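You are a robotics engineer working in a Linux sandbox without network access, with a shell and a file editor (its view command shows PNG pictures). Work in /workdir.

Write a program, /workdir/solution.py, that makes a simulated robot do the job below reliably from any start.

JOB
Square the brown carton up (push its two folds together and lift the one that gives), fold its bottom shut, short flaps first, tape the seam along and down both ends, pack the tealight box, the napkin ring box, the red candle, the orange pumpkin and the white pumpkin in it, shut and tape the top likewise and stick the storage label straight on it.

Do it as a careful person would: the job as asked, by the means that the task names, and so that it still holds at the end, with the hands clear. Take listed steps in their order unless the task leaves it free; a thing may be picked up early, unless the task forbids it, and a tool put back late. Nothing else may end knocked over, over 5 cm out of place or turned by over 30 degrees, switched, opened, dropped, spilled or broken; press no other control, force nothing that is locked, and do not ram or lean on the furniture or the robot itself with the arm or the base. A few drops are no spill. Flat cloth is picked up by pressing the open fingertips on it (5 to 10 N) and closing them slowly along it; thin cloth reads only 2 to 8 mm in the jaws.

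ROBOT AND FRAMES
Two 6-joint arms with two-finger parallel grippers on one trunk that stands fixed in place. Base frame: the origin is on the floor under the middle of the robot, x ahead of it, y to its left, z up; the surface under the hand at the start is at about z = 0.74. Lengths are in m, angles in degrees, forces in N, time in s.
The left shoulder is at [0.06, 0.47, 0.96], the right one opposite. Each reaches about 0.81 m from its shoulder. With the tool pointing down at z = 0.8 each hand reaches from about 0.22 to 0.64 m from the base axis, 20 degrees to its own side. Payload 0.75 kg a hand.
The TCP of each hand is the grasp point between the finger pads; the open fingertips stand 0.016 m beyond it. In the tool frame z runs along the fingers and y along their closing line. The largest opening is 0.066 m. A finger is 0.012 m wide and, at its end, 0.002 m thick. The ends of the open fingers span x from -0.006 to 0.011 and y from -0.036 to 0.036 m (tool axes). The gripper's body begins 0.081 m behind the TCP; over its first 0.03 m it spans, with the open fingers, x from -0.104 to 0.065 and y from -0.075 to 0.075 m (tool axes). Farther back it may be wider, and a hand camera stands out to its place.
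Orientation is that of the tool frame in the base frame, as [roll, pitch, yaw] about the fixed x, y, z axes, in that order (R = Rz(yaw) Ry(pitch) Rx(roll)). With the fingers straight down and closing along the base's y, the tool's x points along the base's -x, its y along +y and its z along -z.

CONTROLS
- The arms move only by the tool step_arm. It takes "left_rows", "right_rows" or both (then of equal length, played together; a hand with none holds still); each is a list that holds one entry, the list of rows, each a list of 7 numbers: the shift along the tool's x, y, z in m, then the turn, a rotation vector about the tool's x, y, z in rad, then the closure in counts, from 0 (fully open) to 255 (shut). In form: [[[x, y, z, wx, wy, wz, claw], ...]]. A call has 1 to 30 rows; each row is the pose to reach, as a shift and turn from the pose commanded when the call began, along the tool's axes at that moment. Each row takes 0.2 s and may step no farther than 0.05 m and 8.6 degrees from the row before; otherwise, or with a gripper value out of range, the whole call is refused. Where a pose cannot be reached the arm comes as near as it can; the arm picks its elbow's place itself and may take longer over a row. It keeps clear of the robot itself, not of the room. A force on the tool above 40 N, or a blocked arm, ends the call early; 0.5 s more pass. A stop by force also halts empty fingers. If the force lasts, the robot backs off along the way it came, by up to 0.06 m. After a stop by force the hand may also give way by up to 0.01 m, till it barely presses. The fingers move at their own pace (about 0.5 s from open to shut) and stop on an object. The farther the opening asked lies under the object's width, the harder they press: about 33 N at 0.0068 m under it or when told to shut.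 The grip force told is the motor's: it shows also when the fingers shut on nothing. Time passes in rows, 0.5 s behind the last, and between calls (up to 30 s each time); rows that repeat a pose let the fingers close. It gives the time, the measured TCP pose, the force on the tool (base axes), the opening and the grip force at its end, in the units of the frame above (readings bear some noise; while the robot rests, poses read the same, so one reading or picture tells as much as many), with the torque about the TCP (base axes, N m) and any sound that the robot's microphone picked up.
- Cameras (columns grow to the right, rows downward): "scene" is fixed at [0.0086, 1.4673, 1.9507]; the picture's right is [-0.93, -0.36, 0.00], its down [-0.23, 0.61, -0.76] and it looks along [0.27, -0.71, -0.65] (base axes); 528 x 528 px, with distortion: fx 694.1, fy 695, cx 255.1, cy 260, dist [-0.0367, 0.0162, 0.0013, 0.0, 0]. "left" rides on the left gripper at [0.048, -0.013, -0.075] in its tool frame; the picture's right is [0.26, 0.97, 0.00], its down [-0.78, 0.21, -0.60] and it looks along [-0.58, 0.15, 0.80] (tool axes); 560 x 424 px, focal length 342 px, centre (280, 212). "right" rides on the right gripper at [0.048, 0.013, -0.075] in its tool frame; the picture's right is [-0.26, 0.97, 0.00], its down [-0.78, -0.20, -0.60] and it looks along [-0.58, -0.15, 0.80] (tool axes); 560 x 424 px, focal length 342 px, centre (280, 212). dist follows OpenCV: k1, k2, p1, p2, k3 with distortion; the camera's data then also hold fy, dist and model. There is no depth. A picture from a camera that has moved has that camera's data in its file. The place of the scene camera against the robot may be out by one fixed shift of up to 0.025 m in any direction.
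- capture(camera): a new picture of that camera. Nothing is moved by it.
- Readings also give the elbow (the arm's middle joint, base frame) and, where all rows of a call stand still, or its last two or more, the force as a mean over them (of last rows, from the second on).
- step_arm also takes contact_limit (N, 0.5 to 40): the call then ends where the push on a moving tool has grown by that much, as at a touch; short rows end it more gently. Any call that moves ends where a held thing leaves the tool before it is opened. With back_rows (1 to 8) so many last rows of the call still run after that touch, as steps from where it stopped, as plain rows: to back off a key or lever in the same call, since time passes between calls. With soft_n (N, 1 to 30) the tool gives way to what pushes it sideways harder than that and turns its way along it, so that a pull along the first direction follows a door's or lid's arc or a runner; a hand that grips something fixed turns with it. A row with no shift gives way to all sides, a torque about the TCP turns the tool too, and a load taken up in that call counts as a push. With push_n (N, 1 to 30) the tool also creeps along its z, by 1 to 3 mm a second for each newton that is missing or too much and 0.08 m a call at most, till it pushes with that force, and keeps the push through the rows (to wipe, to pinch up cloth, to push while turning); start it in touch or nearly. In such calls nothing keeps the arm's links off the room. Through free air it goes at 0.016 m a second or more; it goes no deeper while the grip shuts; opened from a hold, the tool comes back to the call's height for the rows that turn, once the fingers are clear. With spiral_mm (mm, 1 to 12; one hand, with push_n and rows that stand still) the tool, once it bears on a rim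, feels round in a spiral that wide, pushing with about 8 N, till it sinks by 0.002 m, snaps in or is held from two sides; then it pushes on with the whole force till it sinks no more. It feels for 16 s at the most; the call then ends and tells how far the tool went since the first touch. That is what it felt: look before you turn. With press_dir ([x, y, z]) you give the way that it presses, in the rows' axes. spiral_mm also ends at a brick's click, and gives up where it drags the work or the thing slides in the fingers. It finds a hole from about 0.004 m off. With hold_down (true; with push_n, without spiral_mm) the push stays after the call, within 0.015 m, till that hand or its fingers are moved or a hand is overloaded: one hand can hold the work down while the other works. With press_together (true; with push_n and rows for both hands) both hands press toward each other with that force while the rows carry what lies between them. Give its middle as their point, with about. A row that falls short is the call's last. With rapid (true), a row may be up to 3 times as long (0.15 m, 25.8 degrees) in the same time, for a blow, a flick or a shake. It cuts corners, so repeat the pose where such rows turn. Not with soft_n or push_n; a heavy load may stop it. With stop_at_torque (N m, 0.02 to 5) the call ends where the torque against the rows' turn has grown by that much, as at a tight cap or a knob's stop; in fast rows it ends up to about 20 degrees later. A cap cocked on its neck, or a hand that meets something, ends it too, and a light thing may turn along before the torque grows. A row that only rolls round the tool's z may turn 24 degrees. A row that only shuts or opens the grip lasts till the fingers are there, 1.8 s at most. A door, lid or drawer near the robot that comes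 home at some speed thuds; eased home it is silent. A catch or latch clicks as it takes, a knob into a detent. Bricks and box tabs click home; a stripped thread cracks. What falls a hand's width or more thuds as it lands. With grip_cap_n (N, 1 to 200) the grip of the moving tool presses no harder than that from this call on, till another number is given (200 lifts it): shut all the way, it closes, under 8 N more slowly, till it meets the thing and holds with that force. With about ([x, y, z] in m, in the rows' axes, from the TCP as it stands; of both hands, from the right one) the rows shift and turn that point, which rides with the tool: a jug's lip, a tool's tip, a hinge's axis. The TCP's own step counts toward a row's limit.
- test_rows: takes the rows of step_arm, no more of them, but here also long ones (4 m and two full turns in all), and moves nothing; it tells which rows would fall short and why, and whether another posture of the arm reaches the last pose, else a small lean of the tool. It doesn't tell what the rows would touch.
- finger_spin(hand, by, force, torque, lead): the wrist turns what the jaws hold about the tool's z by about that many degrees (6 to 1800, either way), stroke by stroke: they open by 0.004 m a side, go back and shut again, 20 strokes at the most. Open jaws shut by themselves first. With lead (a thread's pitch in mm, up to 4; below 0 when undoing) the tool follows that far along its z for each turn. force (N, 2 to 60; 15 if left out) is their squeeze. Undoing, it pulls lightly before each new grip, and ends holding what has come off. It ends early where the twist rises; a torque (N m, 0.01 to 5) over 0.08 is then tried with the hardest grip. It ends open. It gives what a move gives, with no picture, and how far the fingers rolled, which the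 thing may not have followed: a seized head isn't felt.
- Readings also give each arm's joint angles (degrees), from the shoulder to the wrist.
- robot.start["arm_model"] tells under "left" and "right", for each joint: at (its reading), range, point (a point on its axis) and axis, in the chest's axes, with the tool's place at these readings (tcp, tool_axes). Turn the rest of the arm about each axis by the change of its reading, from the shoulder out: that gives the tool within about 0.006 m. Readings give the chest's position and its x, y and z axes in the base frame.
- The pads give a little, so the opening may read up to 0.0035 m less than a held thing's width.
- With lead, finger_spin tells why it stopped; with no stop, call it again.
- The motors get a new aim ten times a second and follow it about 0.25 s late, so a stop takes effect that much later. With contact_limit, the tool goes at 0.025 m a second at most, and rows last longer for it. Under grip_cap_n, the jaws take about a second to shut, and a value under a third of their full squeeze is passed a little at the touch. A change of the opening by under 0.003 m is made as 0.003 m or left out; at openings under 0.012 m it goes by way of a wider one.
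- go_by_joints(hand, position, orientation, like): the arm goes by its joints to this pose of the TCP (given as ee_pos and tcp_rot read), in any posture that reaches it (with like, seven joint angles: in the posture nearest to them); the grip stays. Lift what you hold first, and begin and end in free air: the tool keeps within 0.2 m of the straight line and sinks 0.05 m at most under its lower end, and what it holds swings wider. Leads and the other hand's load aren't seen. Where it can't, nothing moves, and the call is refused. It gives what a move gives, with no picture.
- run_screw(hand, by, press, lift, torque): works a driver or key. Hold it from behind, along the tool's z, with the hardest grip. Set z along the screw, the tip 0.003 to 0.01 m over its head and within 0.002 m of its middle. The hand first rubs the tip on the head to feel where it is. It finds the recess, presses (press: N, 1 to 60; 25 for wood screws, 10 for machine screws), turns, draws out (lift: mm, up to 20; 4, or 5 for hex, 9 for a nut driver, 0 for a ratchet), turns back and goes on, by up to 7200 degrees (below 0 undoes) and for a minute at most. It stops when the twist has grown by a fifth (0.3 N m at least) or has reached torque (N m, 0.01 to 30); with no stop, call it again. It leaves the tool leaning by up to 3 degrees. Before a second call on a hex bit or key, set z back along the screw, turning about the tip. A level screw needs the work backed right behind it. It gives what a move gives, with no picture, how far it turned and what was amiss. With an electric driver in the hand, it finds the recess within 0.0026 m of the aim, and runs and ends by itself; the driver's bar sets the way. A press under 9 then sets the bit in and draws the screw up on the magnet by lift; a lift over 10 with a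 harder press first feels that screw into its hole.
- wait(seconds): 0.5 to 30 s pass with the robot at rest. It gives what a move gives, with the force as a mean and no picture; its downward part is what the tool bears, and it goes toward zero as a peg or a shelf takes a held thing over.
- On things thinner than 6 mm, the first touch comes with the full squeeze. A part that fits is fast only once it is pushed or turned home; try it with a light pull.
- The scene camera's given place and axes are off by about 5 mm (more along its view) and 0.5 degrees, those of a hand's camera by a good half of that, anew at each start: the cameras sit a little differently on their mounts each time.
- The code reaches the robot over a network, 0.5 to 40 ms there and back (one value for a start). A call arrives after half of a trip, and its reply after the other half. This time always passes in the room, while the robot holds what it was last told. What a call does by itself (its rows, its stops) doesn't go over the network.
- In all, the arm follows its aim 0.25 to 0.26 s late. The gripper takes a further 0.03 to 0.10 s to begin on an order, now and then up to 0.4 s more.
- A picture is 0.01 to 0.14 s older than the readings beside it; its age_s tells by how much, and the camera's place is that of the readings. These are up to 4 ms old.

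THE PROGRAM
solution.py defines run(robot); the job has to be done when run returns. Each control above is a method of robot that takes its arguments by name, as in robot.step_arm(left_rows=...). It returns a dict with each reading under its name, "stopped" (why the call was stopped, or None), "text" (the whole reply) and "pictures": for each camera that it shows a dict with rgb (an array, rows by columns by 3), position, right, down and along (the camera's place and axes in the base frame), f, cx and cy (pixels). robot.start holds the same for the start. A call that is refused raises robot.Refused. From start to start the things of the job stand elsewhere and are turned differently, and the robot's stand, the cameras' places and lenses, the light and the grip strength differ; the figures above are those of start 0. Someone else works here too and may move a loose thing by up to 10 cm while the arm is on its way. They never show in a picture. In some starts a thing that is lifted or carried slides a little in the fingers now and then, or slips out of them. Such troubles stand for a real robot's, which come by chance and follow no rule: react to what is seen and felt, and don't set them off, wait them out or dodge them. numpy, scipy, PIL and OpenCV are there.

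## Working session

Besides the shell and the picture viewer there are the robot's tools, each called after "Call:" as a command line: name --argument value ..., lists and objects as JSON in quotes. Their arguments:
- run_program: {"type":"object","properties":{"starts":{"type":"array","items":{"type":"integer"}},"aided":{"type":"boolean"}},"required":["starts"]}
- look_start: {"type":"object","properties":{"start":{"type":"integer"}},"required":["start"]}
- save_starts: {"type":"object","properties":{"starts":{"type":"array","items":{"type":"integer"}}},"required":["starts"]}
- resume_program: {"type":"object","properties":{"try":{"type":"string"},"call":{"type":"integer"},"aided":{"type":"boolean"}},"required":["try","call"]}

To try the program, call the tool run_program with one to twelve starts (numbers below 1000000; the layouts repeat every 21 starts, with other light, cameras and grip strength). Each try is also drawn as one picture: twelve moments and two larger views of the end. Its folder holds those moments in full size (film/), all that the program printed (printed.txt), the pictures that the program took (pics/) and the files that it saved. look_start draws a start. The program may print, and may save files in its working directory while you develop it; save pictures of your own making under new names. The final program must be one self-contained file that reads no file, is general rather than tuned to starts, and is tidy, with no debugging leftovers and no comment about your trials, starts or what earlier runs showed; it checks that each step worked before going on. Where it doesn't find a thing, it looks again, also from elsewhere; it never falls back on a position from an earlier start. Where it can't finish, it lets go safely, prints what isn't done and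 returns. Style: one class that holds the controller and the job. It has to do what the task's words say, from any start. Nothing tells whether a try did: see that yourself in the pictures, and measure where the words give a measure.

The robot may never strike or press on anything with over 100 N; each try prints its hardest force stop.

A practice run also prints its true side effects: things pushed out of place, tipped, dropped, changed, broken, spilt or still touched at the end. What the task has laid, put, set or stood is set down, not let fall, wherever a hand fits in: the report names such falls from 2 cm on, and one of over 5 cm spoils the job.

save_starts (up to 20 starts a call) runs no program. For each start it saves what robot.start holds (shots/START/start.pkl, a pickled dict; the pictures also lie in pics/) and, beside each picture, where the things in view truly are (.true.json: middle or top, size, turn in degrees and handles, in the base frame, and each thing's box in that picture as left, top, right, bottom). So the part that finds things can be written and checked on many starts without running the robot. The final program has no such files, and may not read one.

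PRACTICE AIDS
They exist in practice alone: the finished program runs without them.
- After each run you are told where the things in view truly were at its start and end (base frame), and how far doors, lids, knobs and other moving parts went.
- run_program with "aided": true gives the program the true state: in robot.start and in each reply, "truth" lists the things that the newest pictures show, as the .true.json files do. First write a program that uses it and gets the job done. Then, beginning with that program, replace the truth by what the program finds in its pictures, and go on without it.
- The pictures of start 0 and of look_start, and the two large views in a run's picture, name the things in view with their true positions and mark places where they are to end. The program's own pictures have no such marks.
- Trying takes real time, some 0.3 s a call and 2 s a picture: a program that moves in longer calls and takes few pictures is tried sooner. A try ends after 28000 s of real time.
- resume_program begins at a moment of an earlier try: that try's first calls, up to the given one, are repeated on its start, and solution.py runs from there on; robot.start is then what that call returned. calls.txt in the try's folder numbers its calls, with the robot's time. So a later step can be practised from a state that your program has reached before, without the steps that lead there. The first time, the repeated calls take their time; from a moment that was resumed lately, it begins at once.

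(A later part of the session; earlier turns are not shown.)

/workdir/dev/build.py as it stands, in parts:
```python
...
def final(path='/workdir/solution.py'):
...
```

```bash
cd /workdir/dev; ls; (STEPS=work timeout 500 python3 sim.py 0 | tail -20)
```

```text
__pycache__
_e.py
_m.py
ba0.py
ba1.py
build.py
cal
design_survey.py
dr.sh
dry.py
ed.py
final_113.py
final_117.py
final_122.py
geo.py
go.py
h.py
job.py
kin.py
layouts.py
lg.sh
lw.sh
mont.py
off.py
rd.py
s.sh
sim.py
sim_stubs.py
sum.sh
t_spot.py
tp.sh
tq.py
tr.py
tv.sh
ver.py
ver2.py
views.py
x_b.py
x_drag.py
x_e.py
x_far.py
x_hang.py
x_k.py
x_long.py
x_pack.py
x_path.py
x_pry.py
x_q.py
x_s.py
x_stand.py
x_t.py
x_t1.py
x_t2.py
x_t3.py
x_t4.py
x_tape.py
x_turn.py
x_u.py
x_v.py
x_w.py
x_w2.py
0 ok t=920 calls=469 cpu=89 {'ft': '39,-5,37', 'arms_work': 3, 'lift': 2, 'up': ' 76:50 76:32', 'roll': ' 80,0,0:38 65,0,15:17', 'tuck': ' 180 180', 'lay': 2, 'twist': 0.43, 'pftl': '38,-3,38', 'lower': -1, 'fl': '39,-4,36'}
```

```bash
cd /workdir; cat src/70_label.py; cat src/90_job.py
```

```text
    # ---------------------------------------------------------------- the label

    @staticmethod
    def label_grip(yaw):
        """The label's frame in the hand that has pinched its end."""
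        return inverse(at_tip([-0.043, 0, 0], turn(Y, -DROOP) @ turn(Z, yaw) @ aim(X, Z)))

    def fetch_label(self):
        """Pinch the label's free end and peel it off its feeder."""
        arm = self.arms["right"]

        def peel(yaw, pitch):
            rotation = turn(Y, pitch) @ turn(Z, yaw) @ aim(X, Z)
            return [self.things[LABEL] @ at_tip([x, 0, z], rotation)
                    for x, z in ((-0.1, 0.03), (-0.07, 0), (-0.044, -0.003), (-0.045, 0.004), (-0.055, 0.015), (-0.1, 0.13))]

        arm.claw, arm.point = OPEN, TIP * Z
        yaws = [yaw for yaw in (0, -12, 12, -22, 22, -30, 30) if self.can(*self.ways_to_lay(self.label_grip(yaw + 5)))]
        options = list(itertools.product(yaws, (35, 40, 45, 50, 56)))
        plan = self.come_to("right", LABEL, lambda: self.begin("right", peel, options, self.room(LABEL), 0.022))
        self.feeder = self.things[LABEL]
        self.claw(right=closure(0.022))
        for tool in plan.path[1:3]:
            self.move(0.04, exact=True, right=tool)
        self.claw(4, 200, right=SHUT)
        self.say("nip", arm.width)
        self.move(0.02, right=plan.path[3])
        self.grasp("right", LABEL, 200)
        arm.grip = self.label_grip(plan.option[0])
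        self.move(0.04, right=plan.path[4:])

    def see_label(self, expected, slope, spread):
        """The label's frame, if the left camera finds its outline and its white face near an expected one."""
        views = []
        for bearing in (0, 25):
            views.append(self.view_of("left", expected[:3, 3], bearing, slope, 0.25))
            frame, quality = self.fit_thing(LABEL, views, expected, spread)
            white = self.top_view(views, frame, (0.055, 0.036), 0.002, lambda view: self.tint(view, "white"))[0].mean()
            self.report_label(f"white {white:.2f}", quality, frame, views)
            if quality + white > 1:
                return frame
        return None

    def label_place(self, aside):
        """Frame of the label on the top, along the seam and so far beside it."""
        return self.carton.frame @ pose([-aside, 0, TOP], turn(Z, 90))

    def label_lies(self):
        """Whether the label shows straight in its place on the top."""
        wanted = self.label_place(self.label_aside)
        frame = self.see_label(wanted, 70, (0.008, 0.008, 0.001, 0, 0, 0.1))
        return frame is not None and gap(frame, wanted)[1] < 8

    def over_label(self, aside, lean, x, z):
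        return self.label_place(aside) @ at_tip([x, 0, z], turn(Y, lean) @ aim(-Z, -Y))

    def ways_to_dab(self, aside):
        """The choices for pressing all along the label's place."""
        def sweep(lean):
            return [self.over_label(aside, lean, x, 0.035) for x in (0.09, -0.047)]

        return "left", sweep, [(35,), (43,), (51,)], ()

    def ready_to_dab(self, aside):
        """Bring the left hand beside the label's place; gives a function that presses so far along from the label's middle."""
        def dab(x):
            self.move(0.06, pushes={"left": 0 * Z}, left=[self.shifted("left", 0.01 * Z), self.over_label(aside, lean, x, 0.014)])
            self.move(0.03, pushes={"left": -8 * Z}, left=[self.over_label(aside, lean, x, 0.004)] * 3)

        self.arms["left"].claw, self.arms["left"].point = closure(0.045), TIP * Z
        lean, = self.begin(*self.ways_to_dab(aside)).option
        self.check_carton("left")
        return dab

    def ways_to_lay(self, grip):
        """The choices for laying the label, held with a grip, on one half of the top."""
        def lay(aside):
            return [self.label_place(aside) @ at_tip([x, 0, z], turn(Y, pitch + DROOP), -0.043 * X) @ inverse(grip) for x, z, pitch in (
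                (-0.028, 0.11, 20), (-0.028, 0.07, 20), (-0.031, 0.05, 25), (-0.036, 0.025, 38), (-0.038, 0.012, 47),
                (-0.08, 0.012, 47), (-0.095, 0.06, 56))]

        return "right", lay, [(aside,) for aside in (-0.044, 0.044) if self.can(*self.ways_to_dab(aside))], self.room("carton")

    def lay_label(self):
        """Lay the label on the top and hold it down while the fingers leave it."""
        arm = self.arms["right"]
        self.see_carton(("left", "left"), skew=0, flaps=0)
        if self.label_aside is not None and (not arm.holds or self.label_lies()):
            arm.holds = None
            return
        self.label_aside = None
        if not arm.holds:
            self.arrange("folding", "labelling")
            self.fetch_label()
        self.begin(*self.ways_to_lay(arm.grip))
        frame = self.see_label(self.tool("right") @ arm.grip, 55, (0.003, 0.006, 0, 0, 0, 0.12))
        if frame is None:
            arm.holds, self.things[LABEL] = None, self.feeder
            raise Unfinished("the label is not in the hand")
        arm.grip = inverse(self.tool("right")) @ frame
        plan = self.plan(*self.ways_to_lay(arm.grip), onward=True)
        path, dab = plan.path, self.ready_to_dab(*plan.option)
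        self.move(0.05, exact=True, right=path[:2])
        self.label_aside = plan.option[0]
        self.move(0.03, 20, right=path[2:5])
        self.report_label("laid")
        dab(0.017)
        self.release("right", 0.017)
        self.things[LABEL] = self.label_place(self.label_aside)
        self.move(0.03, right=path[5:])
        self.report_label("left")
        self.move(0.06, pushes={"left": 0 * Z}, left=self.shifted("left", 0.03 * Z))

    def smooth_label(self):
        """Press the label on all over, and see that it lies straight."""
        self.rest("right")
        if self.troubles:
            self.see_carton(("left", "left"), skew=0, flaps=0)
        dab = self.ready_to_dab(self.label_aside)
        for x in (0.047, 0.03, 0, -0.03, -0.047):
            dab(x)
        self.move(0.06, pushes={"left": 0 * Z}, left=self.shifted("left", 0.03 * Z))
        if not self.label_lies():
            raise Unfinished("the label is not straight on the top")

    # ---------------------------------------------------------------- the job

    def take_stock(self, views=None):
        """Calibrate the arms and find everything on the table."""
        views = views or self.survey()
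        self.balance_colours(views)
        self.table_edge = self.find_table_edge(views)
        carton, quality = self.fit_carton(views, lying_carton(self.spot_flat_carton(views), 2), 0.004, 1, 0, 0)
        self.report_carton(carton, quality, [])
        self.carton, self.things = carton, {}
        for name in [name for name in (GUN, LABEL, *ITEMS) if not self.recognise(name, views)]:
            self.locate("left" if name in ITEMS else "right", name)
        self.fixtures.append(block(self.things[LABEL], [-0.034, -0.061, -0.075], [0.086, 0.061, 0]))

    def seal(self):
        """Tape the seam, put the gun back and check the tape; once that is on, a gun beyond reach does not hold the job up."""
        if self.troubles:
            self.see_seam()
        if self.gun_out and not self.arms["right"].holds and not (self.taped and self.troubles > 3):
            self.tidy_gun()
        if not self.taped:
            self.tape_seam()
        if self.arms["right"].holds:
            self.return_gun()
        self.check_tape()

    def back_off(self, hand):
        """Draw a hand away from whatever it is close to."""
        arm = self.arms[hand]
        solids = self.room() + self.arm_solids(OTHER[hand])
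        for _ in range(3):
            if self.margin(hand, arm.goal, solids, arm.width) > 0.02:
                return
            ways = [-self.goal(hand)[:3, 2], *[unit(way) for way in itertools.product((0, -1, 1), (0, -1, 1), (1, 0)) if any(way)]]
            chains = [self.follow(hand, arm.goal, [self.shifted(hand, far * way) for far in np.linspace(0.008, 0.048, 6)]) for way in ways]
            self.play({hand: max(filter(None, chains), default=[arm.goal],
                                 key=lambda chain: sum(self.margin(hand, q, solids, arm.width) for q in chain))})

    def recover(self):
        """After a trouble: stop pushing, note what has left the hands, and bring them to rest."""
        self.relax()
        self.pause(3)
        for hand, arm in self.arms.items():
            if arm.holds and arm.width < HELD_WIDTH.get(arm.holds, ITEM_WIDTH)[0]:
                self.release(hand)
            elif not arm.holds and arm.claw == SHUT:
                self.claw(3, 200, **{hand: closure(np.clip(arm.width + 0.02, 0.03, 0.066))})
        for hand in HANDS:
            self.back_off(hand)
        self.rest("left")
        self.draw_in_gun()
        self.rest("right")
        if self.arms["right"].holds == GUN:
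            self.measure_gun(droops=(0, 13, -13, 24))

    def attempt(self, step, *details):
        """Do a step, beginning it anew after a trouble; tell whether it got done."""
        self.berth = 0.0
        for self.troubles in range(TRIES):
            try:
                if self.troubles:
                    self.recover()
                step(*details)
                return True
            except (Unfinished, self.robot.Refused) as trouble:
                self.complain(trouble)
        return False

    def complain(self, trouble):
        print(f"Trouble: {trouble}.")

    def let_go(self):
        """Set down what the hands still hold, and bring them to rest."""
        self.recover()
        if self.arms["right"].holds == GUN:
            self.return_gun()
        for hand, arm in self.arms.items():
            if arm.holds:
                self.set_down(hand)
        self.rest(*HANDS)

    def work(self):
        def shut(end):
            return [(f"fold the {end}'s short flaps", self.fold_short_flaps), (f"fold the {end}'s long flaps", self.fold_long_flaps),
                    (f"tape the {end}", self.seal)]

        steps = [("find the things", self.take_stock), ("clear the way", self.clear_way), ("square the carton up", self.square_up),
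                 ("stand it bottom up", self.stand_up), *shut("bottom"), ("lay it down", self.lay_down), ("set it upright", self.set_upright),
                 *[(f"pack the {name}", self.pack, name) for name in ITEMS], *shut("top"), ("lay the label on", self.lay_label),
                 ("press the label on", self.smooth_label), ("bring the hands clear", self.rest, *HANDS)]
        while steps and self.attempt(*steps[0][1:]):
            steps.pop(0)
        if steps:
            self.attempt(self.let_go)
        undone = [step[0] for step in steps] + ["put the tape gun back"] * self.gun_out
        print(f"Not done: {'; '.join(undone)}." if undone else "The carton is packed, taped and labelled.")


def run(robot):
    CartonPacker(robot).work()
```

```bash
cd /workdir/dev; (STEPS=work timeout 500 python3 sim.py 5 | tail -5); python3 -c "import build; build.final()"; cp ../solution.py final_129.py; diff final_122.py final_129.py; python3 -m pyflakes ../solution.py; wc -l ../solution.py; grep -n "say(\|report_\|open(" ../solution.py | head
```

```text
5 ok t=937 calls=482 cpu=87 {'ft': '38,-6,35', 'arms_work': 3, 'twist': 0.43, 'up': ' 76:50 76:50', 'roll': ' 80,0,0:38 65,0,15:17', 'tuck': ' 180 180', 'pftl': '38,-3,38', 'lower': -1, 'fl': '38,-4,36'}
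2625 lines ([], [])
1825c1825
<         """Lay the gun where it was first taken from."""
---
>         """Lay the gun where it was first taken from, or slide it there from as near as there is room."""
1828,1829c1828,1829
<         def lay(*turns):
<             down = self.gun_lift(pose(0.001 * Z) @ self.gun_place, inverse(arm.grip), *turns)[::-1]
---
>         def lay(aside, *turns):
>             down = self.gun_lift(pose([0, -aside, 0.001]) @ self.gun_place, inverse(arm.grip), *turns)[::-1]
1833c1833,1837
<         path = self.begin("right", lay, GUN_TURNS, self.room("table"), arm.width).path
---
>         for aside in (0, 0.015, 0.05, 0.09):
>             choices = "right", lay, [(aside, *turns) for turns in GUN_TURNS], self.room("table"), arm.width
>             if self.can(*choices):
>                 break
>         path = self.begin(*choices).path
1993c1997
<     def measure_gun(self):
---
>     def measure_gun(self, droops=(0,)):
1999,2000c2003,2005
<         for twist in (0, 12, -12, 24, 36, 48, 60):
<             fits.append(self.fit_thing(GUN, views, tool @ pose(rotation=turn(Y, -twist)) @ grip, (0.006, 0.002, 0.005, 0.03, 0.07, 0.02)))
---
>         for twist, droop in itertools.product((0, 12, -12, 24, 36, 48, 60), droops):
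>             shifted = tool @ pose(rotation=turn(Z, droop) @ turn(Y, -twist)) @ grip
>             fits.append(self.fit_thing(GUN, views, shifted, (0.006, 0.002, 0.005, 0.03, 0.07, 0.02)))
2235a2241
>         With no room on the floor, the item goes on top of the others, midway between the short flaps.
2256c2262
<             return self.packer, lower, [(*place, pitch) for place in free for pitch in (0, 10, 20, 25, 30, -6)
---
>             return self.packer, lower, [(*place, pitch) for place in free for pitch in (0, 10, 20, 25, 30, -12 if place[2] > 0.063 else -6)
2262,2263c2268,2270
<         beside, on_top = (choices(itertools.product([level], (-1, 1), np.arange(-0.07, 0.061, 0.01))) for level in (0, 0.04))
<         return beside if not packed or self.can(*beside) else on_top
---
>         beside = choices(itertools.product([0], (-1, 1), np.arange(-0.07, 0.071, 0.01)))
>         found = self.best(*beside)
>         return beside if not packed or (found and found.room > -0.008) else choices([(0.04, -1, 0), (0.04, 1, 0)])
2272,2273c2279,2280
<         most = max(plan.room if plan else -1 for plan in plans.values())
<         if most < -0.012:
---
>         rooms = {pitch: min(plan.room, -0.011 if plan.option[0] else 0) if plan else -1 for pitch, plan in plans.items()}
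>         if max(rooms.values()) < -0.012:
2275c2282
<         pitches = [pitch for pitch, plan in plans.items() if plan and plan.room > min(most, 0) - 0.003]
---
>         pitches = [pitch for pitch, room in rooms.items() if room > max(rooms.values()) - 0.003]
2446a2454,2459
>     def label_lies(self):
>         """Whether the label shows straight in its place on the top."""
>         wanted = self.label_place(self.label_aside)
>         frame = self.see_label(wanted, 70, (0.008, 0.008, 0.001, 0, 0, 0.1))
>         return frame is not None and gap(frame, wanted)[1] < 8
> 
2479,2480d2491
<         if self.label_aside is not None:
<             return
2482a2494,2497
>         if self.label_aside is not None and (not arm.holds or self.label_lies()):
>             arm.holds = None
>             return
>         self.label_aside = None
2494a2510
>         self.label_aside = plan.option[0]
2498c2514
<         self.things[LABEL], self.label_aside = self.label_place(*plan.option), plan.option[0]
---
>         self.things[LABEL] = self.label_place(self.label_aside)
2507c2523
<         dab, wanted = self.ready_to_dab(self.label_aside), self.label_place(self.label_aside)
---
>         dab = self.ready_to_dab(self.label_aside)
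2511,2512c2527
<         frame = self.see_label(wanted, 70, (0.008, 0.008, 0.001, 0, 0, 0.1))
<         if frame is None or gap(frame, wanted)[1] > 8:
---
>         if not self.label_lies():
2565a2581,2582
>         if self.arms["right"].holds == GUN:
>             self.measure_gun(droops=(0, 13, -13, 24))
2625 ../solution.py
754:        def is_open(start, end):
773:                if not (in_range(way[-1], 0.01) and way[-1][2] > 0.25 and is_open(*way[-2:])):
777:                if is_open(way[-1], other[-1]):
793:                if is_open(route[k - 1], route[k + 1]):
799:                    if in_range(way[1], 0.01) and effort(way) < effort(route[k - 1:k + 2]) and is_open(*way[:2]) and is_open(*way[1:]):
python3.13: No module named pyflakes
```

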